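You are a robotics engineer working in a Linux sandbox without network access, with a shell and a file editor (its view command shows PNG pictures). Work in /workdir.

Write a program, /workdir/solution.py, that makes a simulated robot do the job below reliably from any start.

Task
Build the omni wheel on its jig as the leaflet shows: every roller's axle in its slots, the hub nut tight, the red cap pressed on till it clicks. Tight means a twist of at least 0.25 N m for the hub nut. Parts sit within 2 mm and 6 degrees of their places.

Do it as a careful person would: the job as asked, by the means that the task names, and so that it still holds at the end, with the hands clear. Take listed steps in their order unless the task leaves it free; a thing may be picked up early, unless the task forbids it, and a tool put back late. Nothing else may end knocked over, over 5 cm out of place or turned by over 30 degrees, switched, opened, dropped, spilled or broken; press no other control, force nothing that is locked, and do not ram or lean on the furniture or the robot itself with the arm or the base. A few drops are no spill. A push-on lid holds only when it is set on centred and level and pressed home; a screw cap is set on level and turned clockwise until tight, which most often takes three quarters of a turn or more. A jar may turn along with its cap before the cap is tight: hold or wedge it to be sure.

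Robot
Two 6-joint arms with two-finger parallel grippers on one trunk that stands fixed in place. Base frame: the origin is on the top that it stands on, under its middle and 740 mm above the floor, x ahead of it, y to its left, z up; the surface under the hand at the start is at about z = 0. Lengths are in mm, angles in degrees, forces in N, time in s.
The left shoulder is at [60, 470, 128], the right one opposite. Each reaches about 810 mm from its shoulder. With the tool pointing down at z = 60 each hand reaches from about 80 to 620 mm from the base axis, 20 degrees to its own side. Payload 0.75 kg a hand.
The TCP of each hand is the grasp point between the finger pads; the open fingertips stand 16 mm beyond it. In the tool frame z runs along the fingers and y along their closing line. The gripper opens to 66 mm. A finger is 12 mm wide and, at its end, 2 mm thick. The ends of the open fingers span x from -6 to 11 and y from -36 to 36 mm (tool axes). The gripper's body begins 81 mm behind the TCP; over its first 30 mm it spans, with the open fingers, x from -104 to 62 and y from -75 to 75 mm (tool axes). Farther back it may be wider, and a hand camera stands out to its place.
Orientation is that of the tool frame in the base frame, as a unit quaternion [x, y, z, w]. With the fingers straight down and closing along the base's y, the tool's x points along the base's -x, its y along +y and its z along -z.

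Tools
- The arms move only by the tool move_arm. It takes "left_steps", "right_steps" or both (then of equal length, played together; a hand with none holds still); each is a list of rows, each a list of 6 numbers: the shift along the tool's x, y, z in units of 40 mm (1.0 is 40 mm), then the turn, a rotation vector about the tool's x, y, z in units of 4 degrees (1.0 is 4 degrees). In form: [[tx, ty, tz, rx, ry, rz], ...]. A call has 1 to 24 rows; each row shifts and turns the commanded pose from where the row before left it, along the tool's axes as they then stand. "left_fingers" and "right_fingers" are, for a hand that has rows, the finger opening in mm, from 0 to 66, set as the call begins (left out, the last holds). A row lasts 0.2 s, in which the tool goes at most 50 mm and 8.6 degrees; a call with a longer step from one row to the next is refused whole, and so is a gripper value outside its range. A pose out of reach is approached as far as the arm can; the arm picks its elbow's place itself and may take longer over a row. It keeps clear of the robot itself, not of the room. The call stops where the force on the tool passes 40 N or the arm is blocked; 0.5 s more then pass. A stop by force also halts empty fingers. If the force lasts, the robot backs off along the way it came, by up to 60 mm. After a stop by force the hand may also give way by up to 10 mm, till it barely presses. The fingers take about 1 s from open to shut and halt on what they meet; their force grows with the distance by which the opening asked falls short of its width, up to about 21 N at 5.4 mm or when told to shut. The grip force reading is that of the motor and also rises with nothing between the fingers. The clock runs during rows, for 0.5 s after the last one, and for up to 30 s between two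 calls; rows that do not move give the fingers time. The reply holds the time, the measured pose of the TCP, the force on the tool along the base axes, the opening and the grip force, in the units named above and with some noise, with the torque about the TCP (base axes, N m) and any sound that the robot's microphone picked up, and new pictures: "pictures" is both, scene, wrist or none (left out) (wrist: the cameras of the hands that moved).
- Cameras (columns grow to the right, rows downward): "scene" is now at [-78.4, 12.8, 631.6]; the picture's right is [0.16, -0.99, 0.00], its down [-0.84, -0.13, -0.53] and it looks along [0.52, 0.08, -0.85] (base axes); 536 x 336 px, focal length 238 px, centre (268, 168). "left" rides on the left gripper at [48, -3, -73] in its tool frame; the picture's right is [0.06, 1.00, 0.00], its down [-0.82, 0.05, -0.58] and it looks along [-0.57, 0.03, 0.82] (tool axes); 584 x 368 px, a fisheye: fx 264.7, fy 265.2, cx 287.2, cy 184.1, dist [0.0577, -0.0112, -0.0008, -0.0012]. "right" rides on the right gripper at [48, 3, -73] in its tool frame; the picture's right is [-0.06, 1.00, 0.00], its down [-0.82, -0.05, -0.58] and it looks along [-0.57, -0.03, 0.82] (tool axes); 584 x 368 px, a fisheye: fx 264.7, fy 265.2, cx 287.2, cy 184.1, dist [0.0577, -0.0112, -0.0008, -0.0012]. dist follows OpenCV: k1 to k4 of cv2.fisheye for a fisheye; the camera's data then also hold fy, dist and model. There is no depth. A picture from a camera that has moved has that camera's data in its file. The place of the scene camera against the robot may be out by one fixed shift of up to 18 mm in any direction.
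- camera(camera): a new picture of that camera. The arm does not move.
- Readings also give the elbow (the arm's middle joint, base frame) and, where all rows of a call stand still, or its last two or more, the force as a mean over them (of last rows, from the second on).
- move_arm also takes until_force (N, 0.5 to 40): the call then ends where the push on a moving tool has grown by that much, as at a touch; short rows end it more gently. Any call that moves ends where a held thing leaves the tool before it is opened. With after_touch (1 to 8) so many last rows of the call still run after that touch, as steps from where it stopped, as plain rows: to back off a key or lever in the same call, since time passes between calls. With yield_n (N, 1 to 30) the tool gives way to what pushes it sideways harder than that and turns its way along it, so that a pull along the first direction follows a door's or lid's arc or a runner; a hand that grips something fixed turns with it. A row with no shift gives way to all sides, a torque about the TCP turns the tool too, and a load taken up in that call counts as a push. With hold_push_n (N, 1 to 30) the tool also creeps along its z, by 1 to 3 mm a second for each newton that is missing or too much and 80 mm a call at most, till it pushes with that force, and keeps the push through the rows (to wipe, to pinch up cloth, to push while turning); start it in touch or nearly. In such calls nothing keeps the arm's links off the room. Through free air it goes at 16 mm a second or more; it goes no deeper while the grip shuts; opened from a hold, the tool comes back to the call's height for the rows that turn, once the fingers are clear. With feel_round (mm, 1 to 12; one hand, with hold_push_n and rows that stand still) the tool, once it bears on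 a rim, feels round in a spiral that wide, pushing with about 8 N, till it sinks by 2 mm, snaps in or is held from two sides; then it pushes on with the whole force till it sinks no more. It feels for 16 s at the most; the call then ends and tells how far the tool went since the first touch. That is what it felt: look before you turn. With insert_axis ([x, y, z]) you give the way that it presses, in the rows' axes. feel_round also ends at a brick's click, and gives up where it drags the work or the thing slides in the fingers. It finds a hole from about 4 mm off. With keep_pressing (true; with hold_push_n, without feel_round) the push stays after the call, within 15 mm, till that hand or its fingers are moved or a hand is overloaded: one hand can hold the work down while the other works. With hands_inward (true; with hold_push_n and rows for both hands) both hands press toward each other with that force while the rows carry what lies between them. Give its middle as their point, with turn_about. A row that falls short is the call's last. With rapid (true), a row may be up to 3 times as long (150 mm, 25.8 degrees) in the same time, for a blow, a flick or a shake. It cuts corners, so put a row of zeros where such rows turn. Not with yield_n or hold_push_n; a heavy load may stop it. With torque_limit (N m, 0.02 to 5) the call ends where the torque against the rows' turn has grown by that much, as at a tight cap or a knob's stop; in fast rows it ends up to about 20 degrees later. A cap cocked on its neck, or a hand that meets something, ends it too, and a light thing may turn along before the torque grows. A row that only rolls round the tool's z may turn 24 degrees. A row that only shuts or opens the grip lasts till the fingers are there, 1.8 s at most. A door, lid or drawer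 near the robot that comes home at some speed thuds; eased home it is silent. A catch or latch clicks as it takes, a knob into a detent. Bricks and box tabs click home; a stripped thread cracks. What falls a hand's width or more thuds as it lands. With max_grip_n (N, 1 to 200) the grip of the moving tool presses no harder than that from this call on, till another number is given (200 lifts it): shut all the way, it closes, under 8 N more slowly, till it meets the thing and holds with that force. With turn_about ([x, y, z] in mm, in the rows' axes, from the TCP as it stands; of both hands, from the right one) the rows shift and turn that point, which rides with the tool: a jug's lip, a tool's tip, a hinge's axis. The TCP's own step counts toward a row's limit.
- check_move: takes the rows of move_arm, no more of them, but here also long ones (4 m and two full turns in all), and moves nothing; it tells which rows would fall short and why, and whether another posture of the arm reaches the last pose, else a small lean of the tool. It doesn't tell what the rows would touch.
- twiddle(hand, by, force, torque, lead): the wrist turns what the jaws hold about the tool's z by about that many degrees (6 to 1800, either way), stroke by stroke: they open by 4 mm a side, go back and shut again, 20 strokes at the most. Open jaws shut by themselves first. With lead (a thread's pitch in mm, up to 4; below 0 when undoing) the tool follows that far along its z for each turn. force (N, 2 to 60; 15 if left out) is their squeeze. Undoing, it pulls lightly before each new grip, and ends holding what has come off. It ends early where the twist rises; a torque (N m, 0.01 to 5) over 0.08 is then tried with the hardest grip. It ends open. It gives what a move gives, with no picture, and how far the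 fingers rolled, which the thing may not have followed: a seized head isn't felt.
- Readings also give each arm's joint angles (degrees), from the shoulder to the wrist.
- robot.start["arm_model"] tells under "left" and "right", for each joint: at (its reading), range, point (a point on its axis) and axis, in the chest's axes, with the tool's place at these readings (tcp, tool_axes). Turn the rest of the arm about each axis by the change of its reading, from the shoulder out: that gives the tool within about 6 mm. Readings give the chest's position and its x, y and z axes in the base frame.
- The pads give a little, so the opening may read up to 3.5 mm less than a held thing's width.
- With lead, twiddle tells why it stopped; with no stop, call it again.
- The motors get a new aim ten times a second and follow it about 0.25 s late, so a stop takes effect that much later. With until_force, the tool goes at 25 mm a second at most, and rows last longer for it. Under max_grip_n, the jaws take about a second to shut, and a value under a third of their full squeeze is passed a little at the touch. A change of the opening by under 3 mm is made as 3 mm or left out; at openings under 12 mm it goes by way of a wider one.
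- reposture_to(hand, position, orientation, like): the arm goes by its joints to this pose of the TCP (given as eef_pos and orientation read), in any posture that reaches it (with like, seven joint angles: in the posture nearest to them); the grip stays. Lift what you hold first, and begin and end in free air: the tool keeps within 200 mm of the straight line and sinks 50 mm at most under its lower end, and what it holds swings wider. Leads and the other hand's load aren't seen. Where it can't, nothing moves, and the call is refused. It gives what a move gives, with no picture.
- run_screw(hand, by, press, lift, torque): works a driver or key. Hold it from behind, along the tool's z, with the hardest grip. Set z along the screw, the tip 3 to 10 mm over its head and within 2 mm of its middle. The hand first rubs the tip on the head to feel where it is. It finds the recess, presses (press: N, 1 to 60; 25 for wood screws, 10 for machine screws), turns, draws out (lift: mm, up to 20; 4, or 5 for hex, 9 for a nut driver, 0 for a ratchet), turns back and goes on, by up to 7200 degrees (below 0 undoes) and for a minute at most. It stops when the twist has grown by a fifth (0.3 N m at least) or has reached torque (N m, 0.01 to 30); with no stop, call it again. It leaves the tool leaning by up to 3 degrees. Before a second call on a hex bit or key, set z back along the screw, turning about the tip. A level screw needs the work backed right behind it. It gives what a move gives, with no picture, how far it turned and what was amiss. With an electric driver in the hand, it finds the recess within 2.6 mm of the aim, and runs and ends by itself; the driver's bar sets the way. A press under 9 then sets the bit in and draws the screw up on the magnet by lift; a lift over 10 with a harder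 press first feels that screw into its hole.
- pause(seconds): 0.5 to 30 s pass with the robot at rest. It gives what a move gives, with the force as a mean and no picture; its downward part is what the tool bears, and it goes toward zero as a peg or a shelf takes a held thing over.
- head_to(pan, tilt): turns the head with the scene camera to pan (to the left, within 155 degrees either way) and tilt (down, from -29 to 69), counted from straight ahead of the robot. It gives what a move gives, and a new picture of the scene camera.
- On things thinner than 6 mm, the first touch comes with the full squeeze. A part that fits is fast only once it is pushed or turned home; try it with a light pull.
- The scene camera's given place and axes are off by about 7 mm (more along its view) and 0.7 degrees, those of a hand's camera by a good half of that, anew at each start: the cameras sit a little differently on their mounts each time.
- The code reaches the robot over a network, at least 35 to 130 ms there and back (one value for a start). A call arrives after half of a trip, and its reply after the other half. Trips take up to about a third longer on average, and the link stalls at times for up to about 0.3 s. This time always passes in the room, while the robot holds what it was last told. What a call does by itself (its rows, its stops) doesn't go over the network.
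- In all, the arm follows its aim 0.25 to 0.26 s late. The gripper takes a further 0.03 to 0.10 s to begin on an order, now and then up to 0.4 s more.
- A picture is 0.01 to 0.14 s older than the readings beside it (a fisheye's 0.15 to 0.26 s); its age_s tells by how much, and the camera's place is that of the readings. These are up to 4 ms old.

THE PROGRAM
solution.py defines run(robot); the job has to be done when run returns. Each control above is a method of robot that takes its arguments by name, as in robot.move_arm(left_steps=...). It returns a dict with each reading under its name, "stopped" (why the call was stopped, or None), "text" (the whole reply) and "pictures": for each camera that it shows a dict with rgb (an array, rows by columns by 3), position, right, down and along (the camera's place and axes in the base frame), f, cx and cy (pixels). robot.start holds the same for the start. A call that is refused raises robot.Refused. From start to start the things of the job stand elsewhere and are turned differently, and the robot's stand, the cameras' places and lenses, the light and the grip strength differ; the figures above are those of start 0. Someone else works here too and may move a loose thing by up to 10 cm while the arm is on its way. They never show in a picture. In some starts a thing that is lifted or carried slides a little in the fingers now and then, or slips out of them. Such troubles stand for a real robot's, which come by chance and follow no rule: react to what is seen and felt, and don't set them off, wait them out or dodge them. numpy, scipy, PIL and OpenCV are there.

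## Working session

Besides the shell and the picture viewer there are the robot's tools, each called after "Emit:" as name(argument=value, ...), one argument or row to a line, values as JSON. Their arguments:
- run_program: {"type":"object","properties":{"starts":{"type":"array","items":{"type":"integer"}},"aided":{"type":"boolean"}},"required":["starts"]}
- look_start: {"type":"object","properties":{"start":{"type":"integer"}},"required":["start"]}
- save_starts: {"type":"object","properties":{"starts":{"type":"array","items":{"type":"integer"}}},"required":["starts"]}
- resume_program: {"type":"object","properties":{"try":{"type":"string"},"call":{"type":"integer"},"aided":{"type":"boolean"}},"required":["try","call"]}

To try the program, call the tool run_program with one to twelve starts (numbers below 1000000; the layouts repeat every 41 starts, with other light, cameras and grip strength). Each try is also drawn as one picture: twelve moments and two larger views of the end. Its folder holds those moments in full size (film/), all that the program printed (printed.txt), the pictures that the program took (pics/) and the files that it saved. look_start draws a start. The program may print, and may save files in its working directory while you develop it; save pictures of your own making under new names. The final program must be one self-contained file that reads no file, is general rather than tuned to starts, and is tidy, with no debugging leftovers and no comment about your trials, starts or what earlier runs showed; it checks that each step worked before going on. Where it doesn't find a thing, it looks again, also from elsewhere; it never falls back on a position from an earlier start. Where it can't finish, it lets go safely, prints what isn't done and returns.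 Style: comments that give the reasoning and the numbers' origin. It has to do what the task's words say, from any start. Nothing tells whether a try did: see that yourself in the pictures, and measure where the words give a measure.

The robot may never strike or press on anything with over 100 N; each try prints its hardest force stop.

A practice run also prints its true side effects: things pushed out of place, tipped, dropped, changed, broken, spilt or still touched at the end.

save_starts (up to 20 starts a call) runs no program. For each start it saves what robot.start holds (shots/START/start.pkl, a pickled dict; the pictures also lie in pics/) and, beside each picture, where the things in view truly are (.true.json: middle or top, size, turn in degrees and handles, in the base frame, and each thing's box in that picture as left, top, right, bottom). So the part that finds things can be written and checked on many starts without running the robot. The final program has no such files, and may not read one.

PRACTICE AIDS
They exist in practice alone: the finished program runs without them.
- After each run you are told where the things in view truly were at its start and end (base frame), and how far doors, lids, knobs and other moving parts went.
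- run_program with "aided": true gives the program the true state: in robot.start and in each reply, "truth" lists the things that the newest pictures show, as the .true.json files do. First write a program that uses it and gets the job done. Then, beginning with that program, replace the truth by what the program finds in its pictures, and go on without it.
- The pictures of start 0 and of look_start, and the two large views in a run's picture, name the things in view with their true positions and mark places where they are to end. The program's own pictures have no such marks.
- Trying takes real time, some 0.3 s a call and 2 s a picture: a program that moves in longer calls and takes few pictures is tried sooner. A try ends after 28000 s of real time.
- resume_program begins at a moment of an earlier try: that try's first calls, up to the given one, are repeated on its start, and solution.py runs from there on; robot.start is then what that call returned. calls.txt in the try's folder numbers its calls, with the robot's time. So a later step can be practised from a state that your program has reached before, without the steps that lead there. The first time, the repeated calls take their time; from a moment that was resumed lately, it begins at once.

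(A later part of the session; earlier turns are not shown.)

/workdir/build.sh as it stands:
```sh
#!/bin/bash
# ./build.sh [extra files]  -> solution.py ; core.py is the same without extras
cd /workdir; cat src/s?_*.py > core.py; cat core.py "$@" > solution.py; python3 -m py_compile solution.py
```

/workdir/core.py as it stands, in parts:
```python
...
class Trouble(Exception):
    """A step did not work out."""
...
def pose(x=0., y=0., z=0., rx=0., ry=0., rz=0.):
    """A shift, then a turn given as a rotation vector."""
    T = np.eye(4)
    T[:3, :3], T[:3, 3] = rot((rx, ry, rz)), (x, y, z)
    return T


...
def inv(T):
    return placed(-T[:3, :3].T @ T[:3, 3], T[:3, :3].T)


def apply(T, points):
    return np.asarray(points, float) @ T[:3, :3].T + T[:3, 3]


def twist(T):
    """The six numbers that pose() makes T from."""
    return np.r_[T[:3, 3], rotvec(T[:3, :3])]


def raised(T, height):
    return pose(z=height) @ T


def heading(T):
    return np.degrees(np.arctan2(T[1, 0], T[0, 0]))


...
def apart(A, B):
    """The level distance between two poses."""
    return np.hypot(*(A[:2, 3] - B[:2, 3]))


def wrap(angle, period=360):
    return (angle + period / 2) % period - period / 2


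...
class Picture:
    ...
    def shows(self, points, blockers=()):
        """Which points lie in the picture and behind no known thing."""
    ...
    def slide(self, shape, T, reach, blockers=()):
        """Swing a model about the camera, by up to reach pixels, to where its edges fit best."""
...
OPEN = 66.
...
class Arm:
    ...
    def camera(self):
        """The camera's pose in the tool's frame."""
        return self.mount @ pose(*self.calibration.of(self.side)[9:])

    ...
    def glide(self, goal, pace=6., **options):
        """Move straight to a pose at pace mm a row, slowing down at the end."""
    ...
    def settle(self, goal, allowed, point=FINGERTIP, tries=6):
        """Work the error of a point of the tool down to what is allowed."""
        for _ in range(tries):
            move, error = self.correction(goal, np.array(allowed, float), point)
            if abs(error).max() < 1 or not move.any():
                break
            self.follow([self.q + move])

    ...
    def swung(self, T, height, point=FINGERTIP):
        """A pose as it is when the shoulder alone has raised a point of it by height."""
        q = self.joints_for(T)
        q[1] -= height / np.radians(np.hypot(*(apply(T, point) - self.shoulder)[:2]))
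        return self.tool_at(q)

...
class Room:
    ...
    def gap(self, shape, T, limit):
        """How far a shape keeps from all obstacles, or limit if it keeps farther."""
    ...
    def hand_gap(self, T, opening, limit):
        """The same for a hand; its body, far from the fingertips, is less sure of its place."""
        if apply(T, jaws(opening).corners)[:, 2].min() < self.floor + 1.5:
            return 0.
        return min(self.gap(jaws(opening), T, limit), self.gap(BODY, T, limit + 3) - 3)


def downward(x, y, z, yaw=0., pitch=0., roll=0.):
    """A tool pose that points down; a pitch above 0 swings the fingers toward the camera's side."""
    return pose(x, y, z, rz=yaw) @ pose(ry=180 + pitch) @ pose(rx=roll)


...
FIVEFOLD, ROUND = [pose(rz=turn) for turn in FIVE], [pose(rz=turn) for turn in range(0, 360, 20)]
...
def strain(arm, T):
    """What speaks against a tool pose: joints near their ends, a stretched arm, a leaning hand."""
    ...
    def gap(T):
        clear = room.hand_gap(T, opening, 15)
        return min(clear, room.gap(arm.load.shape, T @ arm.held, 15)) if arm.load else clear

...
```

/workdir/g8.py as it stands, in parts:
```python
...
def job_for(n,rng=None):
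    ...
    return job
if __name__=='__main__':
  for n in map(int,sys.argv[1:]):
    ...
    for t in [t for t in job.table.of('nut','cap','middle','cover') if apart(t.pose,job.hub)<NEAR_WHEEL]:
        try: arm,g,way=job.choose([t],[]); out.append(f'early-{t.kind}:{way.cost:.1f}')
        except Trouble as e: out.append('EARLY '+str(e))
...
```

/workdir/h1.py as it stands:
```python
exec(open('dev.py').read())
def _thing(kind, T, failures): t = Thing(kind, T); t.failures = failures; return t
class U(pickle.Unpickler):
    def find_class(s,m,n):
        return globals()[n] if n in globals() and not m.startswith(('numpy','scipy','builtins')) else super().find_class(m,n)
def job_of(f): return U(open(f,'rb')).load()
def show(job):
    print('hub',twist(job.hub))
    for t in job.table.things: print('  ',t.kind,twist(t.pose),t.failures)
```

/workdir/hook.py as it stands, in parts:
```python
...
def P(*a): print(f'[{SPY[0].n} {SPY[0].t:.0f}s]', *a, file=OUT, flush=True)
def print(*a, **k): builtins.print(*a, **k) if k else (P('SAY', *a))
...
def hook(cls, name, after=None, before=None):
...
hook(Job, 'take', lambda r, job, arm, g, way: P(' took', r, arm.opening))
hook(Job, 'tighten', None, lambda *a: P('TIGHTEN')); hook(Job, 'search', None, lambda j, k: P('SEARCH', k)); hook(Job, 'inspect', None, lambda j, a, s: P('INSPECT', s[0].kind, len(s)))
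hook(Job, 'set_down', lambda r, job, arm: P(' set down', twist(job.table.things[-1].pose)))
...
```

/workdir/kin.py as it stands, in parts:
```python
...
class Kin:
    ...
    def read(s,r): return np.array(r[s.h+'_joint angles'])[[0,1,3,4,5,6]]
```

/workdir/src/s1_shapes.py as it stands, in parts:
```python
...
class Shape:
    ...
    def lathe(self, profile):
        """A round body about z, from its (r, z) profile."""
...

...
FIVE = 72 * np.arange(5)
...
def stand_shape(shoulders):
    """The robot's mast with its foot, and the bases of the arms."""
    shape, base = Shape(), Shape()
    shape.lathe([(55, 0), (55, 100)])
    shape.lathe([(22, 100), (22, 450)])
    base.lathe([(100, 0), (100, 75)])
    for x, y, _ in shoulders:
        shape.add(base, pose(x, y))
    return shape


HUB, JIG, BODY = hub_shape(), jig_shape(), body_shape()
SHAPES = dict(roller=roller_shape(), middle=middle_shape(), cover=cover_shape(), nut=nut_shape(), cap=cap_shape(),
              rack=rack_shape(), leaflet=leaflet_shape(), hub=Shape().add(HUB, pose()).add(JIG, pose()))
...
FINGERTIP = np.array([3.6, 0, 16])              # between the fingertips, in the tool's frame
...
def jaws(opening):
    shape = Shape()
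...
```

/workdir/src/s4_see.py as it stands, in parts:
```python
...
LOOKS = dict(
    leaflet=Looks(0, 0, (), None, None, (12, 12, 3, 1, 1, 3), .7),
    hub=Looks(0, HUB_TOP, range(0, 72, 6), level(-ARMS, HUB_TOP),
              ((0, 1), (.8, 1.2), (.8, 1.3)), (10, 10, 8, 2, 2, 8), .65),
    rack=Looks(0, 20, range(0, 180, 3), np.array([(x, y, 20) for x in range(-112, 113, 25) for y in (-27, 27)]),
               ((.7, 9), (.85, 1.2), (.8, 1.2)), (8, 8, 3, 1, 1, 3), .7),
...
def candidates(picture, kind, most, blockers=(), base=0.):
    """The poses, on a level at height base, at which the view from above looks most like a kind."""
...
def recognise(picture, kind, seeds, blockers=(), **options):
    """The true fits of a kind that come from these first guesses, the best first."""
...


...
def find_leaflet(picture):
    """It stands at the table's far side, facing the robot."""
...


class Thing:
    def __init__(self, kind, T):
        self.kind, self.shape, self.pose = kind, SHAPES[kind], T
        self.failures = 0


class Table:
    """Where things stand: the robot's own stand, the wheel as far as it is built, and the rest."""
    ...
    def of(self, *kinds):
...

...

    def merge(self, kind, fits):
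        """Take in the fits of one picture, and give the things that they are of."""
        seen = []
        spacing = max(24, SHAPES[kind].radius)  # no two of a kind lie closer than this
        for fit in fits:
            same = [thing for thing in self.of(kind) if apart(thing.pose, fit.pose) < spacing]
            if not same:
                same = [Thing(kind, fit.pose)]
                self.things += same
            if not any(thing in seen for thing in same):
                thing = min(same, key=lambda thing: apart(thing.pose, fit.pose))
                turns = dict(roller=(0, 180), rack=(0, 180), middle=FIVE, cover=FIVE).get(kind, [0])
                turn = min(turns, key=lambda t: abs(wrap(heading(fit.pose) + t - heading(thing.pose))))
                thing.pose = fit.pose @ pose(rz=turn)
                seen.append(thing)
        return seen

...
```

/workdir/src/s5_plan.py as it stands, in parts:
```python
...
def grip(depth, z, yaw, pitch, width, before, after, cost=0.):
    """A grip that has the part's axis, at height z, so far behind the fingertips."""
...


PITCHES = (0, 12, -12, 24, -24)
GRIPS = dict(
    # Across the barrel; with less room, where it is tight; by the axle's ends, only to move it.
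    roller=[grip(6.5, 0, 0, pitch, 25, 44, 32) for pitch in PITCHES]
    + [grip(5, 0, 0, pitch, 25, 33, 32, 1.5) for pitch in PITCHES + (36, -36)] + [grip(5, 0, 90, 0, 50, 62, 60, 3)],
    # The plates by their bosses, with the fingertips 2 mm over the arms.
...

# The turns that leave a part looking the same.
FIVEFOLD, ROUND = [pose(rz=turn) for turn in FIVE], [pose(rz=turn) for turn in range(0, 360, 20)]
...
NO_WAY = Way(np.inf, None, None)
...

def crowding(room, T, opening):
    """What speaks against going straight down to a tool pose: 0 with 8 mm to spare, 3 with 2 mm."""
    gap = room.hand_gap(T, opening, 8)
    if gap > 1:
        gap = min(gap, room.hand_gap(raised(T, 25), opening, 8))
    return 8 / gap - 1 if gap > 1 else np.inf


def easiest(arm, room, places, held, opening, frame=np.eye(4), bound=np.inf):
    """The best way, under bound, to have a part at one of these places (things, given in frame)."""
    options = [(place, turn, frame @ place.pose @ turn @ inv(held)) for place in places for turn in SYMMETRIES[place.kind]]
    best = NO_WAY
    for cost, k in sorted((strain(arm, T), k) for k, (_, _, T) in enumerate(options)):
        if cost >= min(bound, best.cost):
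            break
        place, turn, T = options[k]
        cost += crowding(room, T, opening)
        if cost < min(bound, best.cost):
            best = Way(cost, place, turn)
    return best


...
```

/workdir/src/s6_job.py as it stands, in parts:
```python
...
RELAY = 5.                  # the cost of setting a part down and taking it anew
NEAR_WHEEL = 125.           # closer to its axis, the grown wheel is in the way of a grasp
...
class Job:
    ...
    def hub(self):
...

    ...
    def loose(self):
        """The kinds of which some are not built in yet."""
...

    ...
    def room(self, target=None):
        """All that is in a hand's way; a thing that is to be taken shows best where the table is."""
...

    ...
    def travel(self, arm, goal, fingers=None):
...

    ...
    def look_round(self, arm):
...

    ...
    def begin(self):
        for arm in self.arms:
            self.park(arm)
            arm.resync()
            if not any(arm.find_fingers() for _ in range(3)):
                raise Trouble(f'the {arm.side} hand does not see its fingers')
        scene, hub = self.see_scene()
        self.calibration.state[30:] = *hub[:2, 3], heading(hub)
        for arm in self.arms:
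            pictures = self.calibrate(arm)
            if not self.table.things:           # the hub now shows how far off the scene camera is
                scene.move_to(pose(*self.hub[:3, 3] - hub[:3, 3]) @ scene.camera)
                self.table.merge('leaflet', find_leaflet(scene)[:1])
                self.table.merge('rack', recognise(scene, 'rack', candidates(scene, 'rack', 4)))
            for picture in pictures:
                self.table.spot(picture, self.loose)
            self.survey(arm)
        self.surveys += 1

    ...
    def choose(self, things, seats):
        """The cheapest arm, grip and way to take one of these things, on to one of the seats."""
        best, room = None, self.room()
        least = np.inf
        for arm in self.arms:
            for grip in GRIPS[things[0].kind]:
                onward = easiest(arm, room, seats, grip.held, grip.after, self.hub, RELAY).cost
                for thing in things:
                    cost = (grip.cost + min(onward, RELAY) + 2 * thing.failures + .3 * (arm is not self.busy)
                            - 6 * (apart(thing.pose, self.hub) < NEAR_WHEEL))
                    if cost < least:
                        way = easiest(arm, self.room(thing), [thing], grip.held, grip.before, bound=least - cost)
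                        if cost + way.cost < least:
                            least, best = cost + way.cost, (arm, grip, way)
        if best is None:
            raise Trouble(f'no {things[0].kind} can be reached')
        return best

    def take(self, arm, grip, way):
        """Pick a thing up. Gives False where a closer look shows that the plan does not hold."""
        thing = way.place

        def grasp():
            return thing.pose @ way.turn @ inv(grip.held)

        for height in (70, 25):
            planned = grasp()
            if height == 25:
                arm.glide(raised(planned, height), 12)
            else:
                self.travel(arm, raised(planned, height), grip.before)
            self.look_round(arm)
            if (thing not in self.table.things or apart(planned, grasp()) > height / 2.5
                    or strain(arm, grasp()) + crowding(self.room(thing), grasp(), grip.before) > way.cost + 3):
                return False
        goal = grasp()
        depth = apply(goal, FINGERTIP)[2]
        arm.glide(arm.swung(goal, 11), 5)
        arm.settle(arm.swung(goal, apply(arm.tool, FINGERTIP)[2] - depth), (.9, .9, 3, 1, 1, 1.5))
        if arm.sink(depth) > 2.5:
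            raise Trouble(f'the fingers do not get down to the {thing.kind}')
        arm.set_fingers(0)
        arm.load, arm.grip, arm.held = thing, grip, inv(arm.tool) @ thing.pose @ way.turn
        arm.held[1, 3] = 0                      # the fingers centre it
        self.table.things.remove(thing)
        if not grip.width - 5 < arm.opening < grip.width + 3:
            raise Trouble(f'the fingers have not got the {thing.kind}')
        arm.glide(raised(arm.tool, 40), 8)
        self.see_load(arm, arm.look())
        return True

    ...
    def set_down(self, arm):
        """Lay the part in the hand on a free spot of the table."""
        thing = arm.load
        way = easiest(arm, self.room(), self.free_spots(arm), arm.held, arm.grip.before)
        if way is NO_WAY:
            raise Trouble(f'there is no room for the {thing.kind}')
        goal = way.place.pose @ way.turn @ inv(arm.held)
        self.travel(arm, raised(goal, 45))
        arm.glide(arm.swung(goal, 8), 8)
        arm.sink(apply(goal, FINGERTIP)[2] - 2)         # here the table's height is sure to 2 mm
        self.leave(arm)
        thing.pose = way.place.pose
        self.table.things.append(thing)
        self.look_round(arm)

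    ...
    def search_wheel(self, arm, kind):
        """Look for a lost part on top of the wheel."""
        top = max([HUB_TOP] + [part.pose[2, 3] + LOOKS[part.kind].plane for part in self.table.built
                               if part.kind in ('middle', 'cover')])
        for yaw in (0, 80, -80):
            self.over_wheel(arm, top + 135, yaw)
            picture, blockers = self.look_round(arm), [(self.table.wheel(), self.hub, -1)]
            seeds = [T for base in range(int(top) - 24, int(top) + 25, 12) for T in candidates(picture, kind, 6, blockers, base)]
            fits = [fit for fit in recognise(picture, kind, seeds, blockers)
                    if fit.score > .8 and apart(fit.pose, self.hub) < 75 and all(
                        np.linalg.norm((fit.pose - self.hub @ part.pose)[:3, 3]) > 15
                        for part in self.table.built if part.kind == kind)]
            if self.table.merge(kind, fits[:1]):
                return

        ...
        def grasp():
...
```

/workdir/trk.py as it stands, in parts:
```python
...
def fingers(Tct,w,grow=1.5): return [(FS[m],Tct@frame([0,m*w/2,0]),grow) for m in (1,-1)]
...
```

```bash
cd /workdir && python3 - <<'E'
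s=open('src/s1_shapes.py').read()
s=s.replace('''    shape.lathe([(55, 0), (55, 100)])
    shape.lathe([(22, 100), (22, 450)])''','''    shape.lathe([(53, 0), (53, 45), (38, 105)])
    shape.lathe([(22, 105), (22, 450)])''')
open('src/s1_shapes.py','w').write(s)

s=open('src/s4_see.py').read()
s=s.replace('''        self.failures = 0

''','''        self.failures = 0
        self.seen_from = np.inf                 # how far off the camera was that placed it

''')
a=s.index('    def merge(')
s=s[:a]+'''    def merge(self, kind, fits, picture):
        """Take in the fits of one picture, and give the things that they are of."""
        seen = []
        spacing = max(24, SHAPES[kind].radius)  # no two of a kind lie closer than this
        for fit in fits:
            same = [thing for thing in self.of(kind) if apart(thing.pose, fit.pose) < spacing]
            if not same:
                same = [Thing(kind, fit.pose)]
                self.things += same
            if any(thing in seen for thing in same):
                continue
            thing = min(same, key=lambda thing: apart(thing.pose, fit.pose))
            seen.append(thing)
            # From afar a place is up to 10 mm out; that must not spoil one measured from near by.
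            distance = np.linalg.norm((fit.pose - picture.camera)[:3, 3])
            if distance < max(230, 1.1 * thing.seen_from) or apart(thing.pose, fit.pose) > 12:
                turns = dict(roller=(0, 180), rack=(0, 180), middle=FIVE, cover=FIVE).get(kind, [0])
                turn = min(turns, key=lambda t: abs(wrap(heading(fit.pose) + t - heading(thing.pose))))
                thing.pose, thing.seen_from = fit.pose @ pose(rz=turn), distance
        return seen

    def spot(self, picture, kinds):
        """Bring the table up to date from a hand's picture. Of the parts, only these kinds are loose."""
        for kind in ('leaflet', 'rack', 'middle', 'cover', 'nut', 'roller', 'cap'):     # the large hide the small
            looks, blockers, fits = LOOKS[kind], self.blockers(kind), []
            for thing in self.of(kind):
                T = thing.pose
                T = T if T[2, 3] > 30 else pose(*T[:2, 3], looks.rest, rz=heading(T))
                fits += recognise(picture, kind, [T, picture.slide(thing.shape, T, 12, blockers)], blockers, prior=T)
            if kind in kinds:
                new = recognise(picture, kind, candidates(picture, kind, 16 if kind == 'roller' else 3, blockers), blockers)
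                # A thing at the picture's rim shows too little to be placed by it.
                fits += [fit for fit in new if np.sqrt(fit.spread[:2, :2].trace()) < 5]
            seen = self.merge(kind, sorted(fits, key=lambda fit: -fit.score), picture)
            for thing in self.of(kind) if kind in kinds else ():
                face = apply(thing.pose, looks.face)
                in_view = apart(thing.pose, picture.camera) < picture.camera[2, 3] and picture.shows(face, blockers).all()
                buried = any(shape.distance(apply(inv(T), face)).min() < 0 for shape, T, _ in blockers)
                if buried or in_view and thing not in seen:
                    self.things.remove(thing)


'''
open('src/s4_see.py','w').write(s)

s=open('src/s6_job.py').read()
s=s.replace("find_leaflet(scene)[:1])","find_leaflet(scene)[:1], scene)").replace("candidates(scene, 'rack', 4)))","candidates(scene, 'rack', 4)), scene)").replace("self.table.merge(kind, fits[:1])","self.table.merge(kind, fits[:1], picture)")
s=s.replace('''                    cost = (grip.cost + min(onward, RELAY) + 2 * thing.failures + .3 * (arm is not self.busy)
                            - 6 * (apart(thing.pose, self.hub) < NEAR_WHEEL))''','''                    # What lies near the wheel comes first, for it gets harder to reach as the wheel grows.
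                    cost = (grip.cost + min(onward, RELAY) + 2 * thing.failures + .3 * (arm is not self.busy)
                            - np.interp(apart(thing.pose, self.hub), (NEAR_WHEEL, 200), (6, 0)))''')
s=s.replace('''        if best is None:
            raise Trouble(f'no {things[0].kind} can be reached')
        return best
''','''        if best is None:
            self.peek(min(things, key=lambda thing: thing.failures))
            raise Trouble(f'no {things[0].kind} can be reached')
        return best

    def peek(self, thing):
        """Look at a thing from close by: it, or what hems it in, may not lie quite where it seemed."""
        thing.failures += 1
        views = [(easiest(arm, self.room(), [Thing('cap', pose(*thing.pose[:3, 3]))], held, OPEN), arm, held)
                 for arm in self.arms for held in VIEWS]
        way, arm, held = min(views, key=lambda view: view[0].cost + np.random.random())
        if way is not NO_WAY:
            self.travel(arm, way.place.pose @ way.turn @ inv(held), OPEN)
            self.look_round(arm)
''')
open('src/s6_job.py','w').write(s)
s=open('src/s5_plan.py').read()
s=s.replace('''# The turns that leave''','''# Where a thing lies, in the tool's frame, for a good look at it.
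VIEWS = [grip(-90, 0, 0, pitch, 0, OPEN, OPEN).held for pitch in PITCHES]

# The turns that leave''')
open('src/s5_plan.py','w').write(s)
s=open('hook.py').read()
s=s.replace('''def _thing(kind, T, failures): t = Thing(kind, T); t.failures = failures; return t
Thing.__reduce__ = lambda t: (_thing, (t.kind, t.pose, t.failures))''','''def _thing(kind, T): return Thing(kind, T)
Thing.__reduce__ = lambda t: (_thing, (t.kind, t.pose), {k: v for k, v in t.__dict__.items() if k != 'shape'})''')
s=s.replace("hook(Job, 'tighten'","hook(Job, 'peek', None, lambda j, t: P('PEEK', t.kind, twist(t.pose)))\nhook(Job, 'tighten'")
open('hook.py','w').write(s)
s=open('h1.py').read()
s=s.replace("def _thing(kind, T, failures): t = Thing(kind, T); t.failures = failures; return t","def _thing(kind, T, failures=0): t = Thing(kind, T); t.failures = failures; return t")
open('h1.py','w').write(s)
s=open('g8.py').read()
s=s.replace("if __name__=='__main__':","Job.peek=lambda *a:None\nif __name__=='__main__':")
open('g8.py','w').write(s)
E
./build.sh dbg.py hook.py; python3 g8.py 1 18 25 19 10
```

```text
1 [250. 100.] early-cap:0.2 . . . . . . . . . . . . . -
18 [300. 100.] early-cap:2.4 . . . . . . . . roL7:6.0/0.9 . . . . -
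25 [250. -50.] . . . . . . . . . . . . . caL0:0.0/3.5
19 [300. 100.] early-nut:0.5 early-cap:0.0 . . . . . . . . . . roL11:3.2/2.7 . - -
10 [300.   0.] . . . . . . . . . roR5:3.4/0.4 roL12:1.3/inf . . .
```

Emit:
run_program(
  starts=[18,25,20],
  aided=true,
)

```text
start 18: the program ran to its end; ended at 218 s after 104 calls; force stops 0; side effects: none; picture: runs/024_start18/film.png
truly, at the start (base frame, mm): rubber roller middle [115.0, 26.0, 12.0], turned 94.0 degrees; rubber roller middle [422.0, 190.0, 12.0], turned -168.0 degrees; rubber roller middle [193.0, 40.0, 12.0], turned -92.0 degrees; rubber roller middle [191.0, 171.0, 12.0], turned -31.0 degrees; rubber roller middle [426.0, 60.0, 12.0], turned 24.0 degrees; rubber roller middle [267.0, -180.0, 12.0], turned -94.0 degrees; rubber roller middle [162.0, -41.0, 12.0], turned -167.0 degrees; rubber roller middle [259.0, -18.0, 12.0], turned -155.0 degrees; rubber roller middle [141.0, -133.0, 12.0], turned -51.0 degrees; rubber roller middle [323.0, -193.0, 12.0], turned 145.0 degrees; middle plate middle [382.0, 546.0, 18.0], turned 153.0 degrees; cover plate middle [261.0, -320.0, 9.0], turned -113.0 degrees; hub nut middle [433.0, -230.0, 6.0], turned 176.0 degrees; thread cap middle [364.0, 96.0, 7.0], turned -165.0 degrees; hub plate middle [298.0, 100.0, 66.0], turned -90.0 degrees; roller rack middle [340.0, -70.0, 10.0], turned -90.0 degrees
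truly, at the end (base frame, mm): rubber roller middle [115.0, 26.0, 12.0], turned 94.0 degrees; rubber roller middle [422.0, 190.0, 12.0], turned -168.0 degrees; rubber roller middle [193.0, 40.0, 12.0], turned -92.0 degrees; rubber roller middle [191.0, 171.0, 12.0], turned -31.0 degrees; rubber roller middle [426.0, 60.0, 12.0], turned 24.0 degrees; rubber roller middle [267.0, -180.0, 12.0], turned -94.0 degrees; rubber roller middle [162.0, -41.0, 12.0], turned -167.0 degrees; rubber roller middle [259.0, -18.0, 12.0], turned -155.0 degrees; rubber roller middle [141.0, -133.0, 12.0], turned -51.0 degrees; rubber roller middle [323.0, -193.0, 12.0], turned 145.0 degrees; middle plate middle [382.0, 546.0, 18.0], turned 153.0 degrees; cover plate middle [261.0, -320.0, 9.0], turned -113.0 degrees; hub nut middle [433.0, -230.0, 6.0], turned 176.0 degrees; thread cap middle [364.0, 96.0, 7.0], turned -165.0 degrees; roller rack middle [340.0, 270.0, 10.0], turned -90.0 degrees; hub plate middle [298.0, 100.0, 66.0], turned -90.0 degrees

start 25: the program ran to its end; ended at 970 s after 630 calls; force stops 0; side effects: none; picture: runs/024_start25/film.png
truly, at the start (base frame, mm): rubber roller middle [93.0, -12.0, 12.0], turned 165.0 degrees; rubber roller middle [111.0, -151.0, 12.0], turned -10.0 degrees; rubber roller middle [314.0, 224.0, 12.0], turned -66.0 degrees; rubber roller middle [370.0, -15.0, 12.0], turned -47.0 degrees; rubber roller middle [246.0, 216.0, 12.0], turned 70.0 degrees; rubber roller middle [334.0, -151.0, 12.0], turned 176.0 degrees; rubber roller middle [390.0, -88.0, 12.0], turned 64.0 degrees; rubber roller middle [-16.0, -127.0, 12.0], turned -139.0 degrees; rubber roller middle [112.0, -278.0, 12.0],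 turned -100.0 degrees; rubber roller middle [349.0, 49.0, 12.0], turned -17.0 degrees; middle plate middle [462.0, 342.0, 18.0], turned 73.0 degrees; cover plate middle [243.0, -411.0, 9.0], turned 128.0 degrees; hub nut middle [420.0, -319.0, 6.0], turned -8.0 degrees; thread cap middle [121.0, 203.0, 7.0], turned -123.0 degrees; roller rack middle [290.0, -220.0, 10.0], turned -90.0 degrees; hub plate middle [248.0, -50.0, 66.0], turned -90.0 degrees
truly, at the end (base frame, mm): rubber roller middle [268.0, -2.0, 44.0], turned 160.0 degrees; rubber roller middle [210.0, -19.0, 44.0], turned 52.0 degrees; rubber roller middle [199.0, -47.0, 71.0], turned 88.0 degrees; rubber roller middle [207.0, -78.0, 44.0], turned -56.0 degrees; rubber roller middle [236.0, -1.0, 71.0], turned 16.0 degrees; rubber roller middle [263.0, -99.0, 44.0], turned -164.0 degrees; rubber roller middle [301.0, -52.0, 44.0], turned 88.0 degrees; rubber roller middle [233.0, -98.0, 71.0], turned 160.0 degrees; rubber roller middle [289.0, -82.0, 71.0], turned -128.0 degrees; rubber roller middle [292.0, -22.0, 71.0], turned 124.0 degrees; middle plate middle [250.0, -50.0, 65.0], turned 52.0 degrees; cover plate middle [251.0, -52.0, 83.0], turned -164.0 degrees; hub nut middle [250.0, -50.0, 98.0], turned -32.0 degrees; thread cap middle [250.0, -50.0, 113.0], turned 95.0 degrees; roller rack middle [290.0, -220.0, 10.0], turned -90.0 degrees; roller rack middle [290.0, 120.0, 10.0], turned -90.0 degrees

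start 20: the program ran to its end; ended at 960 s after 653 calls; force stops 0; side effects: none; picture: runs/024_start20/film.png
truly, at the start (base frame, mm): rubber roller middle [120.0, 49.0, 12.0], turned -53.0 degrees; rubber roller middle [80.0, 124.0, 12.0], turned 143.0 degrees; rubber roller middle [463.0, 90.0, 12.0], turned -42.0 degrees; rubber roller middle [78.0, 235.0, 12.0], turned 171.0 degrees; rubber roller middle [428.0, -24.0, 12.0], turned 78.0 degrees; rubber roller middle [312.0, -100.0, 12.0], turned -180.0 degrees; rubber roller middle [197.0, -273.0, 12.0], turned 152.0 degrees; rubber roller middle [130.0, -61.0, 12.0], turned 152.0 degrees; rubber roller middle [396.0, 91.0, 12.0], turned 121.0 degrees; rubber roller middle [391.0, -91.0, 12.0], turned 2.0 degrees; middle plate middle [219.0, 370.0, 18.0], turned 10.0 degrees; cover plate middle [359.0, -319.0, 9.0], turned -158.0 degrees; hub nut middle [489.0, -318.0, 6.0], turned -89.0 degrees; thread cap middle [385.0, 317.0, 7.0], turned -157.0 degrees; hub plate middle [298.0, 0.0, 66.0], turned -90.0 degrees; roller rack middle [340.0, -170.0, 10.0], turned -90.0 degrees
truly, at the end (base frame, mm): rubber roller middle [342.0, 28.0, 71.0], turned -57.0 degrees; rubber roller middle [287.0, 49.0, 71.0], turned -165.0 degrees; rubber roller middle [249.0, 2.0, 71.0], turned -92.0 degrees; rubber roller middle [340.0, -32.0, 71.0], turned 51.0 degrees; rubber roller middle [257.0, -28.0, 44.0], turned 124.0 degrees; rubber roller middle [351.0, -2.0, 44.0], turned 87.0 degrees; rubber roller middle [282.0, -48.0, 71.0], turned 159.0 degrees; rubber roller middle [260.0, 32.0, 44.0], turned -129.0 degrees; rubber roller middle [317.0, 48.0, 44.0], turned 159.0 degrees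; rubber roller middle [313.0, -49.0, 44.0], turned 15.0 degrees; middle plate middle [300.0, 0.0, 65.0], turned -21.0 degrees; cover plate middle [301.0, -2.0, 83.0], turned -165.0 degrees; hub nut middle [300.0, 0.0, 98.0], turned -72.0 degrees; thread cap middle [300.0, 0.0, 113.0], turned 159.0 degrees; roller rack middle [340.0, 170.0, 10.0], turned -90.0 degrees; roller rack middle [340.0, -170.0, 10.0], turned -90.0 degrees
```

```bash
cd /workdir; cat > sm.sh <<'E'
#!/bin/bash
# ./sm.sh RUNPREFIX : short summary of each start
for d in runs/$1_start*; do echo "== $d: $(grep -c CHOOSE $d/out.txt) picks, $(grep -c 'set down' $d/out.txt) set downs, $(grep -c 'took False' $d/out.txt) replans, $(grep -c 'SEAT.*False' $d/out.txt) unseated views"; grep -E "SAY|END|Trace|Error|SEARCH|PEEK|pressed|File" $d/out.txt | cut -c1-170; done
E
chmod +x sm.sh; ./sm.sh 024
```

```text
== runs/024_start18: 3 picks, 0 set downs, 3 replans, 0 unseated views
[50 124s] PEEK cap [357.34  94.38   0.3    0.21  -0.08  -0.  ]
[52 127s] SAY no cap can be reached
[58 137s] PEEK cap [357.66  94.39   0.84   0.26  -0.13   0.  ]
[60 141s] SAY no cap can be reached
[64 147s] PEEK cap [358.29  93.99   0.42   0.09   0.97   0.  ]
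[66 150s] SAY no cap can be reached
[70 156s] PEEK cap [357.99  93.85   0.69   0.06   1.2   -0.  ]
[72 160s] SAY no cap can be reached
[76 166s] PEEK cap [357.97  94.13   0.25   0.29   0.95   0.  ]
[78 169s] SAY no cap can be reached
[82 175s] PEEK cap [358.29  93.79   0.53   0.04   1.61   0.  ]
[84 179s] SAY no cap can be reached
[88 184s] PEEK cap [358.32  93.85   0.06   0.25   1.54   0.  ]
[90 188s] SAY no cap can be reached
[94 194s] PEEK cap [357.51  94.45  -0.38   0.61  -0.08   0.  ]
[96 198s] SAY no cap can be reached
[100 204s] PEEK cap [358.    93.79   0.09   0.39   1.11  -0.  ]
[102 208s] SAY no cap can be reached
[104 218s] END cpu 44
== runs/024_start20: 15 picks, 0 set downs, 1 replans, 1 unseated views
[647 945s]    pressed True [0.3, 1.1, 20.0] ([300.0, 0.0, 113.0], 159.0, 0)
[653 960s] END cpu 59
== runs/024_start25: 15 picks, 0 set downs, 1 replans, 2 unseated views
[346 578s] SEARCH roller
[623 954s]    pressed True [2.7, -8.4, 14.0] ([250.0, -50.0, 113.0], 95.0, 1)
[630 970s] END cpu 65
```

```bash
cd /workdir && sed -n '/CHOOSE cover/,$p' runs/024_start25/out.txt | cut -c1-190
```

```text
[391 658s] CHOOSE cover right [ 251.86 -408.2    -0.12   38.19] grip 2 cost 0.03 lean 0 of 1 cpu 0.1
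[398 671s]    settle 2 [ 0.02  0.63 -0.05] [0.15 0.56 0.25]
[400 674s]    sink left -1.0 [-0.6, -0.3, -1.8]
[403 677s]    held 51.1 0.93 299 [ 0.22  0.17 -0.01  0.08  0.02 -0.06] 
[403 677s]  took True 51.1
[403 677s]  build [ 0.   0.  74.3] cost 0.07 q [65.33 36.36 68.99 -2.26 78.05 51.47]
[406 684s]    held 51.1 0.91 303 [-0.35 -0.64 -3.47 -0.45 -0.22  0.68] d11
[406 684s]    wheel r 0.81 145 [-0.02  0.22  0.04  0.07  0.17  0.04] yaw 180.7 
[408 687s]    held 51.1 0.93 302 [ 0.01  0.03 -0.01  0.15  0.02  0.03] 
[408 687s]    wheel r 0.82 140 [-0.61  0.48 -0.02  0.07  0.33 -0.06] yaw 180.7 
[410 690s]    settle 2 [ 0.45  0.39 -1.32] [0.39 0.1  0.08]
[412 693s]    sink left -1.2 [2.2, 4.6, -0.6]
[414 695s]    lowered [ 0.42  0.39  1.04  0.21 -0.03  0.05] [-0.5, 2.1, 11.1]
[418 699s]    wheel r 0.8 197 [-0.04 -0.04 -0.04 -0.1   0.16  0.02] yaw 180.7 
[418 699s]   SEAT cover True 0.91 376 [-0.05  0.28  1.    0.07  0.02 -0.06] ([250.0, -52.0, 83.0], -162.0, 0)
[418 699s] CHOOSE nut right [ 434.37 -312.4     0.52   -0.  ] grip 0 cost 0.13 lean 3 of 1 cpu 0.1
[425 711s]    settle 1 [-0.37 -0.3   0.51] [-0.05  0.59  0.13]
[427 715s]    sink left -0.8 [-2.4, -0.1, -0.4]
[430 719s]    held 35.8 0.72 124 [-0.07 -0.18  0.87  0.04  0.59  0.  ] 
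[430 719s]  took True 35.8
[430 719s]  build [  0.    0.  101.8] cost 0.02 q [65.51 35.17 66.89 -2.49 81.   43.85]
[432 723s]    held 35.8 0.82 122 [ 0.13  0.15  0.18  0.82 -0.72  0.  ] 
[432 723s]    wheel r 0.81 471 [-0.08  0.21  0.51 -0.1   0.02  0.07] yaw 180.8 
[434 726s]    held 35.8 0.85 122 [ 0.06  0.03 -0.15  0.05 -0.07 -0.  ] 
[434 726s]    wheel r 0.8 440 [ 0.16 -0.18  0.36 -0.16 -0.06 -0.03] yaw 180.8 
[435 727s]    settle 1 [ 0.48  0.31 -1.92] [ 0.33 -0.37  0.02]
[437 730s]    sink left -0.6 [2.5, 4.1, 0.9]
[438 731s]    lowered [ 0.72 -0.12 -1.29 -0.02  0.08 -0.05] [1.2, 1.9, 9.2]
[442 736s]    wheel r 0.76 589 [-0.18  0.09  0.08 -0.07  0.16 -0.  ] yaw 180.8 
[442 736s]   SEAT nut True 0.81 118 [-0.39 -0.08 -1.79 -1.7   0.2  -0.01] ([250.0, -51.0, 107.0], 34.0, 0)
[442 736s] TIGHTEN
[447 746s]    wheel r 0.82 421 NONE yaw 180.8 d12
[447 746s]   SEAT nut True 0.88 136 [ 0.29 -0.1  -1.55  1.05 -0.89  0.  ] ([250.0, -51.0, 107.0], 34.0, 0)
[447 746s]    settle 0 [ 0.14 -0.51  1.14] [-0.23 -0.06  0.  ]
[450 752s]    twists 2 [0.01, 0.04] [0.01, 0.04] q6 160
[452 755s]    wheel r 0.83 426 [-0.09 -0.38 -0.06 -0.12 -0.03 -0.03] yaw 180.8 
[452 755s]   SEAT nut True 0.84 131 [ 0.28  0.26 -1.26  1.32 -1.    0.  ] ([250.0, -50.0, 106.0], 73.0, 0)
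[454 758s]    settle 2 [ 0.09 -0.02  0.59] [ 0.02  0.08 -0.17]
[457 764s]    twists 2 [0.01, 0.07] [0.01, 0.07] q6 160
[459 767s]    wheel r 0.82 455 [-0.06 -0.18 -0.1  -0.1   0.03 -0.03] yaw 178.3 
[459 767s]   SEAT nut True 0.86 130 [ 0.25  0.14 -1.23  0.8  -1.11  0.  ] ([250.0, -50.0, 105.0], 115.0, 0)
[459 767s]    settle 0 [ 0.27 -0.37  1.11] [-0.08 -0.06  0.  ]
[462 773s]    twists 2 [0.02, 0.07] [0.02, 0.07] q6 160
[464 777s]    wheel r 0.78 445 [-0.22 -0.01 -0.02 -0.03 -0.07  0.03] yaw 181.1 
[464 777s]   SEAT nut True 0.85 131 [ 0.32  0.19 -1.34  1.16 -0.93 -0.  ] ([250.0, -50.0, 104.0], 158.0, 0)
[465 778s]    settle 1 [-0.31  0.33 -0.21] [-0.25  0.01  0.49]
[468 784s]    twists 2 [0.0, 0.0] [0.0, 0.0] q6 160
[470 788s]    wheel r 0.81 435 [ 0.2  -0.19 -0.1  -0.12 -0.05 -0.02] yaw 181.6 
[470 788s]   SEAT nut True 0.84 132 [ 0.18  0.01 -1.1   0.93 -0.86 -0.  ] ([250.0, -50.0, 102.0], -161.0, 0)
[473 791s]    settle 3 [0.4  0.33 1.67] [-0.26 -0.01  0.16]
[482 801s]    twists 8 [0.02, 0.05, 0.04] [0.02, 0.05, 0.04, 0.05, 0.0, 0.06, 0.06, 0.05] q6 159
[484 805s]    wheel r 0.82 438 [-0.07 -0.03  0.02  0.13 -0.1   0.02] yaw 183.1 
[484 805s]   SEAT nut True 0.84 132 [ 0.34  0.28 -1.22  0.34 -0.7  -0.  ] ([250.0, -50.0, 101.0], -113.0, 0)
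[486 808s]    settle 2 [ 0.01  0.3  -0.33] [-0.4   0.02  0.24]
[529 843s]    twists 42 [0.0, 0.04, 0.04] [0.03, 0.06, 0.04, 0.05, 0.05, 0.06, 0.03, 0.1, 0.05] q6 160
[531 846s]    wheel r 0.82 438 [-0.03 -0.11  0.04  0.03 -0.07 -0.01] yaw 182.1 
[531 846s]   SEAT nut True 0.89 96 [ 0.04  0.09 -0.85  0.16  0.17  0.  ] ([250.0, -50.0, 100.0], -75.0, 0)
[531 846s]    settle 0 [-0.19 -0.33  1.43] [-0.42  0.05  0.  ]
[576 883s]    twists 44 [0.0, 0.0, 0.05] [0.05, 0.06, 0.07, 0.05, 0.05, 0.16, 0.23, 0.23, 0.15] q6 159
[578 887s]    wheel r 0.85 455 [-0.01 -0.04 -0.03  0.07 -0.06 -0.02] yaw 180.1 
[578 887s]   SEAT nut True 0.86 94 [ 0.06  0.14 -1.36  0.27  0.14  0.  ] ([250.0, -50.0, 98.0], -28.0, 0)
[584 894s]    settle 6 [0.33 0.49 0.93] [-0.54 -0.25 -0.27]
[588 899s]    twists 3 [0.01, 0.01, 0.46] [0.01, 0.01, 0.46] q6 -151
[589 902s] CHOOSE cap left [124.32 207.86  -0.46  -0.01] grip 0 cost 0.02 lean 0 of 1 cpu 0.1
[597 922s]    settle 0 [ 0.23 -0.57 -0.12] [ 0.08 -0.08  0.15]
[599 926s]    sink left -0.1 [0.3, 0.6, 0.5]
[602 929s]    held 16.9 0.77 99 [ 0.38  0.03 -0.13 -0.44 -0.06  0.  ] 
[602 929s]  took True 16.9
[602 929s]  build [  0.    0.  106.3] cost 2.92 q [-69.35  54.32  32.    -1.98  93.75 157.05]
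[605 936s]    held 16.9 0.76 99 [-0.15 -0.02  0.23 -0.02  0.47  0.  ] 
[605 936s]    wheel l 0.79 594 [-0.07 -0.01  0.   -0.02  0.03 -0.03] yaw 177.6 
[607 939s]    held 16.9 0.78 99 [ 0.04  0.02  0.02  0.17 -0.11  0.  ] 
[607 939s]    wheel l 0.8 546 [-0.07  0.1   0.2  -0.04  0.04 -0.03] yaw 177.6 
[608 940s]    settle 1 [ 0.16  0.66 -0.64] [-0.43 -0.03 -0.13]
[610 944s]    sink left -2.3 [3.0, -7.9, 1.1]
[623 954s]    pressed True [2.7, -8.4, 14.0] ([250.0, -50.0, 113.0], 95.0, 1)
[627 958s]    wheel l 0.75 725 [ 0.03  0.16 -0.17  0.18  0.03  0.02] yaw 178.0 
[627 958s]   SEAT cap True 0.73 123 [ 0.13  0.35  0.68 -0.55 -0.89  0.  ] ([250.0, -50.0, 113.0], 95.0, 0)
[630 970s] END cpu 65
```

View /workdir/runs/024_start25/film.png

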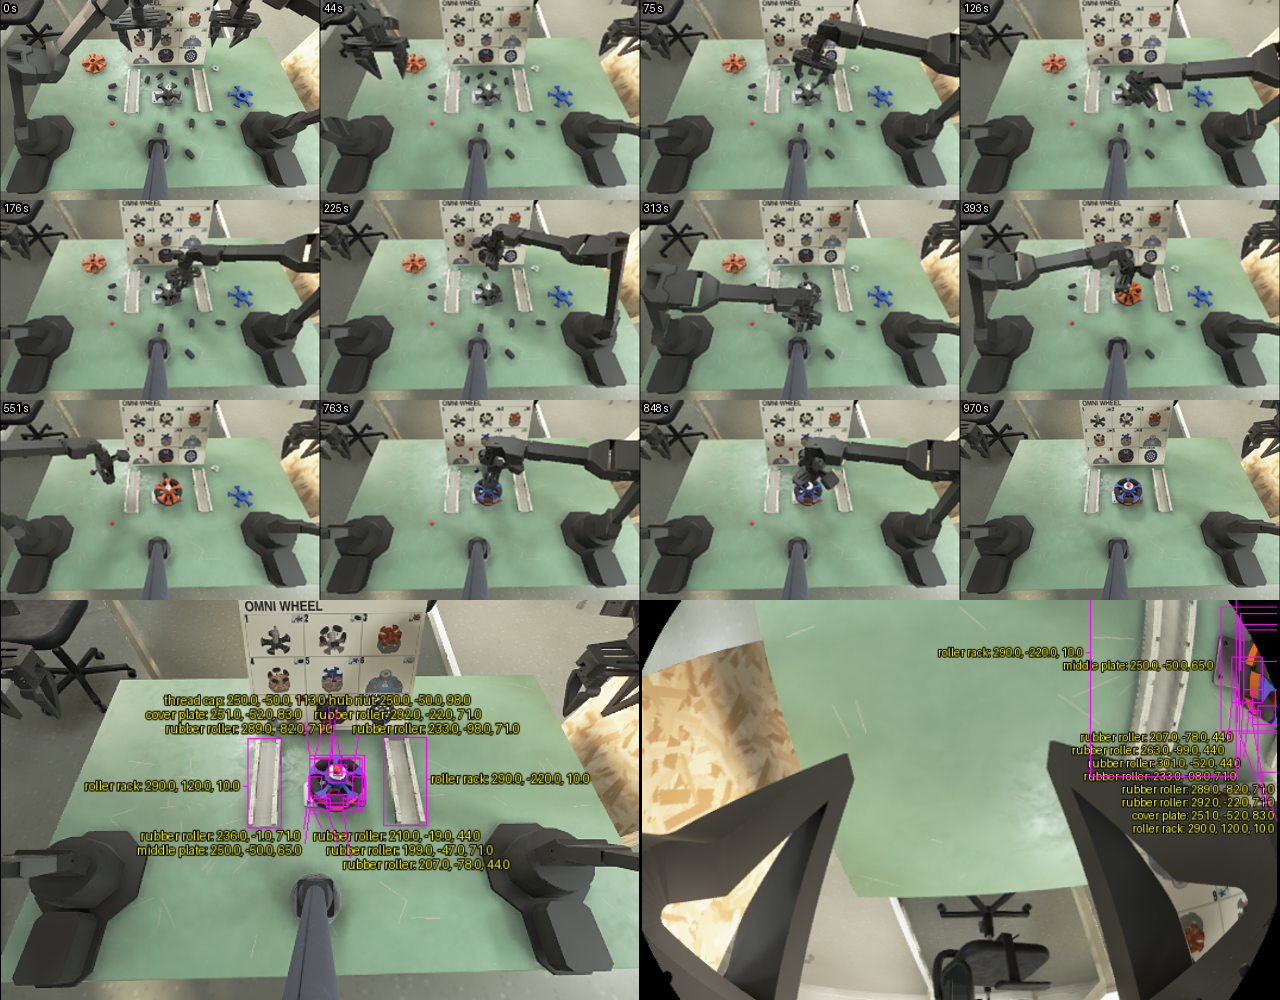

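```bash
cd /workdir && grep -v "wheel" runs/024_start18/out.txt | sed -n '/BEGUN/,/^\[58/p' | cut -c1-150; cat > h7.py <<'E'
exec(open('h1.py').read())
job=job_of(sys.argv[1]); t=job.table.of('cap')[0]; room=job.room(t); print(twist(inv(job.hub)@t.pose), [twist(x.pose) for x in job.table.of('leaflet')])
res=[]
for arm in job.arms:
  for op in (26,32):
   for z in (3.5,7):
    for pitch in (0,12,-12,24,-24,36,-36,45,-45):
     for roll in (0,12,-12):
      for turn in ROUND:
        T=t.pose@turn@downward(0,0,z+abs(pitch)/12+abs(roll)/4,0,pitch,roll)@pose(*-FINGERTIP); s=strain(arm,T)
        if s<9: res.append((room.hand_gap(T,op,9),room.hand_gap(raised(T,25),op,9),room.hand_gap(T@pose(z=-25),op,9),s,arm.side,op,z,pitch,roll,round(heading(turn)),room.gap(jaws(op),T,9),room.gap(BODY,T,20)))
for key in (lambda r:min(r[:2]),lambda r:min(r[0],r[2])):
    for r in sorted(res,key=key)[::-1][:8]: print([round(float(x),1) if not isinstance(x,str) else x for x in r])
    print()
E
python3 h7.py runs/024_start18/job60.pkl; ls runs/024_start18/pics | tail -42 | head -8
```

```text
[44 105s] BEGUN [295.2   98.69 179.69] ['cap', 'cover', 'leaflet', 'middle', 'nut', 'rack', 'rack', 'roller', 'roller', 'roller', 'roller', 'roller', 
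[44 105s] CHOOSE cap left [359.53  94.87  -0.09  -0.  ] grip 1 cost 6.14 lean 12 of 1 cpu 0.1
[47 116s]  took False 32.0
[47 116s] CHOOSE cap left [358.81  93.97   1.05   0.  ] grip 6 cost 9.33 lean 35 of 1 cpu 0.1
[50 124s]  took False 32.0
[50 124s] PEEK cap [357.34  94.38   0.3    0.21  -0.08  -0.  ]
[52 127s] SAY no cap can be reached
[56 133s] CHOOSE cap left [357.95  94.39   0.78   0.  ] grip 6 cost 8.9 lean 36 of 1 cpu 0.1
[58 137s]  took False 32.0
[ -63.11    4.36    0.42    1.52   -0.14 -179.68] [array([488.8 ,  78.42,  -2.09,   0.38,   0.69,   2.44])]
[4.6, 4.6, 9.0, 3.0, 'left', 32.0, 3.5, -36.0, 12.0, -160.0, 4.6, 20.0]
[4.4, 4.6, 9.0, 3.0, 'left', 32.0, 7.0, -36.0, 12.0, -160.0, 4.4, 20.0]
[4.3, 4.6, 8.4, 2.0, 'left', 32.0, 7.0, 24.0, -12.0, 20.0, 4.3, 9.9]
[4.1, 7.0, 3.1, 1.9, 'left', 26.0, 7.0, -45.0, 12.0, -140.0, 4.1, 12.3]
[3.9, 4.5, 6.6, 2.0, 'left', 32.0, 3.5, 24.0, -12.0, 20.0, 3.9, 8.2]
[3.8, 4.6, 9.0, 1.5, 'left', 32.0, 7.0, -24.0, 12.0, -160.0, 3.8, 20.0]
[3.8, 7.0, 9.0, 0.6, 'left', 26.0, 7.0, 0.0, 12.0, -140.0, 3.8, 9.8]
[3.7, 6.2, 1.4, 1.9, 'left', 26.0, 3.5, -45.0, 12.0, -140.0, 3.7, 10.6]

[7.8, 0.9, 9.0, 2.5, 'left', 32.0, 3.5, -36.0, 0.0, 180.0, 7.8, 20.0]
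[7.8, 1.7, 9.0, 2.5, 'left', 26.0, 3.5, -36.0, 0.0, 180.0, 7.8, 20.0]
[7.2, 3.0, 9.0, 3.0, 'left', 26.0, 7.0, -36.0, 12.0, -160.0, 7.2, 20.0]
[6.9, 2.9, 8.4, 2.0, 'left', 26.0, 7.0, 24.0, -12.0, 20.0, 7.1, 9.9]
[6.8, 3.0, 9.0, 3.0, 'left', 26.0, 3.5, -36.0, 12.0, -160.0, 6.8, 20.0]
[6.7, 0.9, 9.0, 2.6, 'left', 32.0, 7.0, -36.0, 0.0, 180.0, 6.7, 20.0]
[6.7, 1.8, 9.0, 2.6, 'left', 26.0, 7.0, -36.0, 0.0, 180.0, 6.7, 20.0]
[6.6, 2.9, 9.0, 1.5, 'left', 26.0, 7.0, -24.0, 12.0, -160.0, 6.6, 20.0]

056_right.json
056_right.png
060_left.json
060_left.png
064_left.json
064_left.png
066_left.json
066_left.png
```

```bash
cd /workdir && python3 - <<'E'
s=open('src/s5_plan.py').read()
a=s.index('def crowding'); b=s.index('def easiest')
s=s[:a]+'''def approach(room, T, opening):
    """The gap that a hand keeps on its way in to a pose, and the direction that it comes from:
    straight above or, where something overhangs, along its fingers."""
    def gap(back):
        return min(room.hand_gap(pose(*far * back) @ raised(T, HOVER), opening, 8) for far in (0, 20, 60))

    up, along = np.array([0, 0, 1.]), -T[:3, 2]
    clear = gap(up)
    return (gap(along), along) if clear < 8 and gap(along) > clear + .5 else (clear, up)


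def crowding(room, T, opening):
    """What speaks against bringing the hand to a pose: 0 with 8 mm to spare, 3 with 2 mm."""
    gap = room.hand_gap(T, opening, 8)
    if gap > 1:
        gap = min(gap, approach(room, T, opening)[0])
    return 8 / gap - 1 if gap > 1 else np.inf


'''+s[b:]
s=s.replace('''PITCHES = (0, 12, -12, 24, -24)
''','''HOVER = 8.                  # the hand is aimed this far over a grasp: a move may end 3 mm too low
PITCHES = (0, 12, -12, 24, -24)
STEEP = (36, -36, -46)      # the fisheye's side of the hand can come lower than the housing's
''').replace("PITCHES + (36, -36)","PITCHES + STEEP")
open('src/s5_plan.py','w').write(s)
s=open('src/s6_job.py').read()
a=s.index('        for height in (70, 25):'); b=s.index('        arm.settle(arm.swung(goal, apply(arm.tool, FINGERTIP)')
s=s[:a]+'''        back = approach(self.room(thing), grasp(), grip.before)[1]
        for far in (60, 18):
            planned = grasp()
            if far == 60:
                self.travel(arm, pose(*far * back) @ raised(planned, HOVER), grip.before)
            else:
                arm.glide(pose(*far * back) @ raised(planned, HOVER), 12)
            self.look_round(arm)
            if (thing not in self.table.things or apart(planned, grasp()) > 3 + far / 2.5
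                    or strain(arm, grasp()) + crowding(self.room(thing), grasp(), grip.before) > way.cost + 3):
                return False
        goal = grasp()
        depth = apply(goal, FINGERTIP)[2]
        arm.glide(arm.swung(goal, HOVER), 5)
'''+s[b:]
s=s.replace("arm.glide(raised(arm.tool, 40), 8)\n        self.see_load","arm.glide(pose(*32 * back) @ raised(arm.tool, HOVER), 8)\n        self.see_load")
s=s.replace("arm.glide(arm.swung(goal, 8), 8)","arm.glide(arm.swung(goal, HOVER), 8)")
open('src/s6_job.py','w').write(s)
E
./build.sh dbg.py hook.py; cat > h8.py <<'E'
src=open('g8.py').read(); exec(src[:src.index("if __name__")])
for p in (46,-46): T=downward(0,0,8,0,p)@pose(*-FINGERTIP); print(p,apply(T,BODY.corners)[:,2].min())
rng=np.random.default_rng(1)
for kind in ('cap','nut','roller'):
    out=[]
    for k in range(24):
        job=job_for(int(rng.choice([0,1,3,7,12,25]))); job.table.things=job.table.of('rack','leaflet')
        r=dict(cap=9,nut=19,roller=22)[kind]; x=(34.3+r+20+rng.uniform(0,10))*rng.choice([1,-1]); y=rng.uniform(-45,45)
        t=Thing(kind,job.hub@pose(x,y,LOOKS[kind].rest,rz=rng.uniform(0,180))); job.table.things.append(t)
        try: arm,g,way=job.choose([t],[]); out.append(f'{way.cost:.1f}')
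        except Trouble: out.append(f'X({x:.0f},{y:.0f})')
    print(kind,*out)
E
python3 h8.py
```

```text
46 4.878120262914548
-46 24.29249591901925
cap 0.8 1.0 0.0 0.7 0.6 1.5 1.3 0.8 1.0 2.4 0.9 1.5 0.4 0.2 1.0 0.5 0.7 1.0 2.7 0.9 0.0 0.3 0.2 0.8
nut 0.2 0.0 0.5 0.5 0.1 0.2 0.2 0.5 0.2 0.3 0.2 0.9 0.6 0.1 0.2 1.2 0.3 2.4 0.1 0.5 0.3 0.8 0.4 0.3
roller 0.4 1.4 1.2 0.8 0.4 0.8 0.4 0.7 1.7 1.3 0.4 0.0 0.2 1.8 0.5 1.4 0.4 0.6 0.2 0.1 0.5 0.0 0.4 0.9
```

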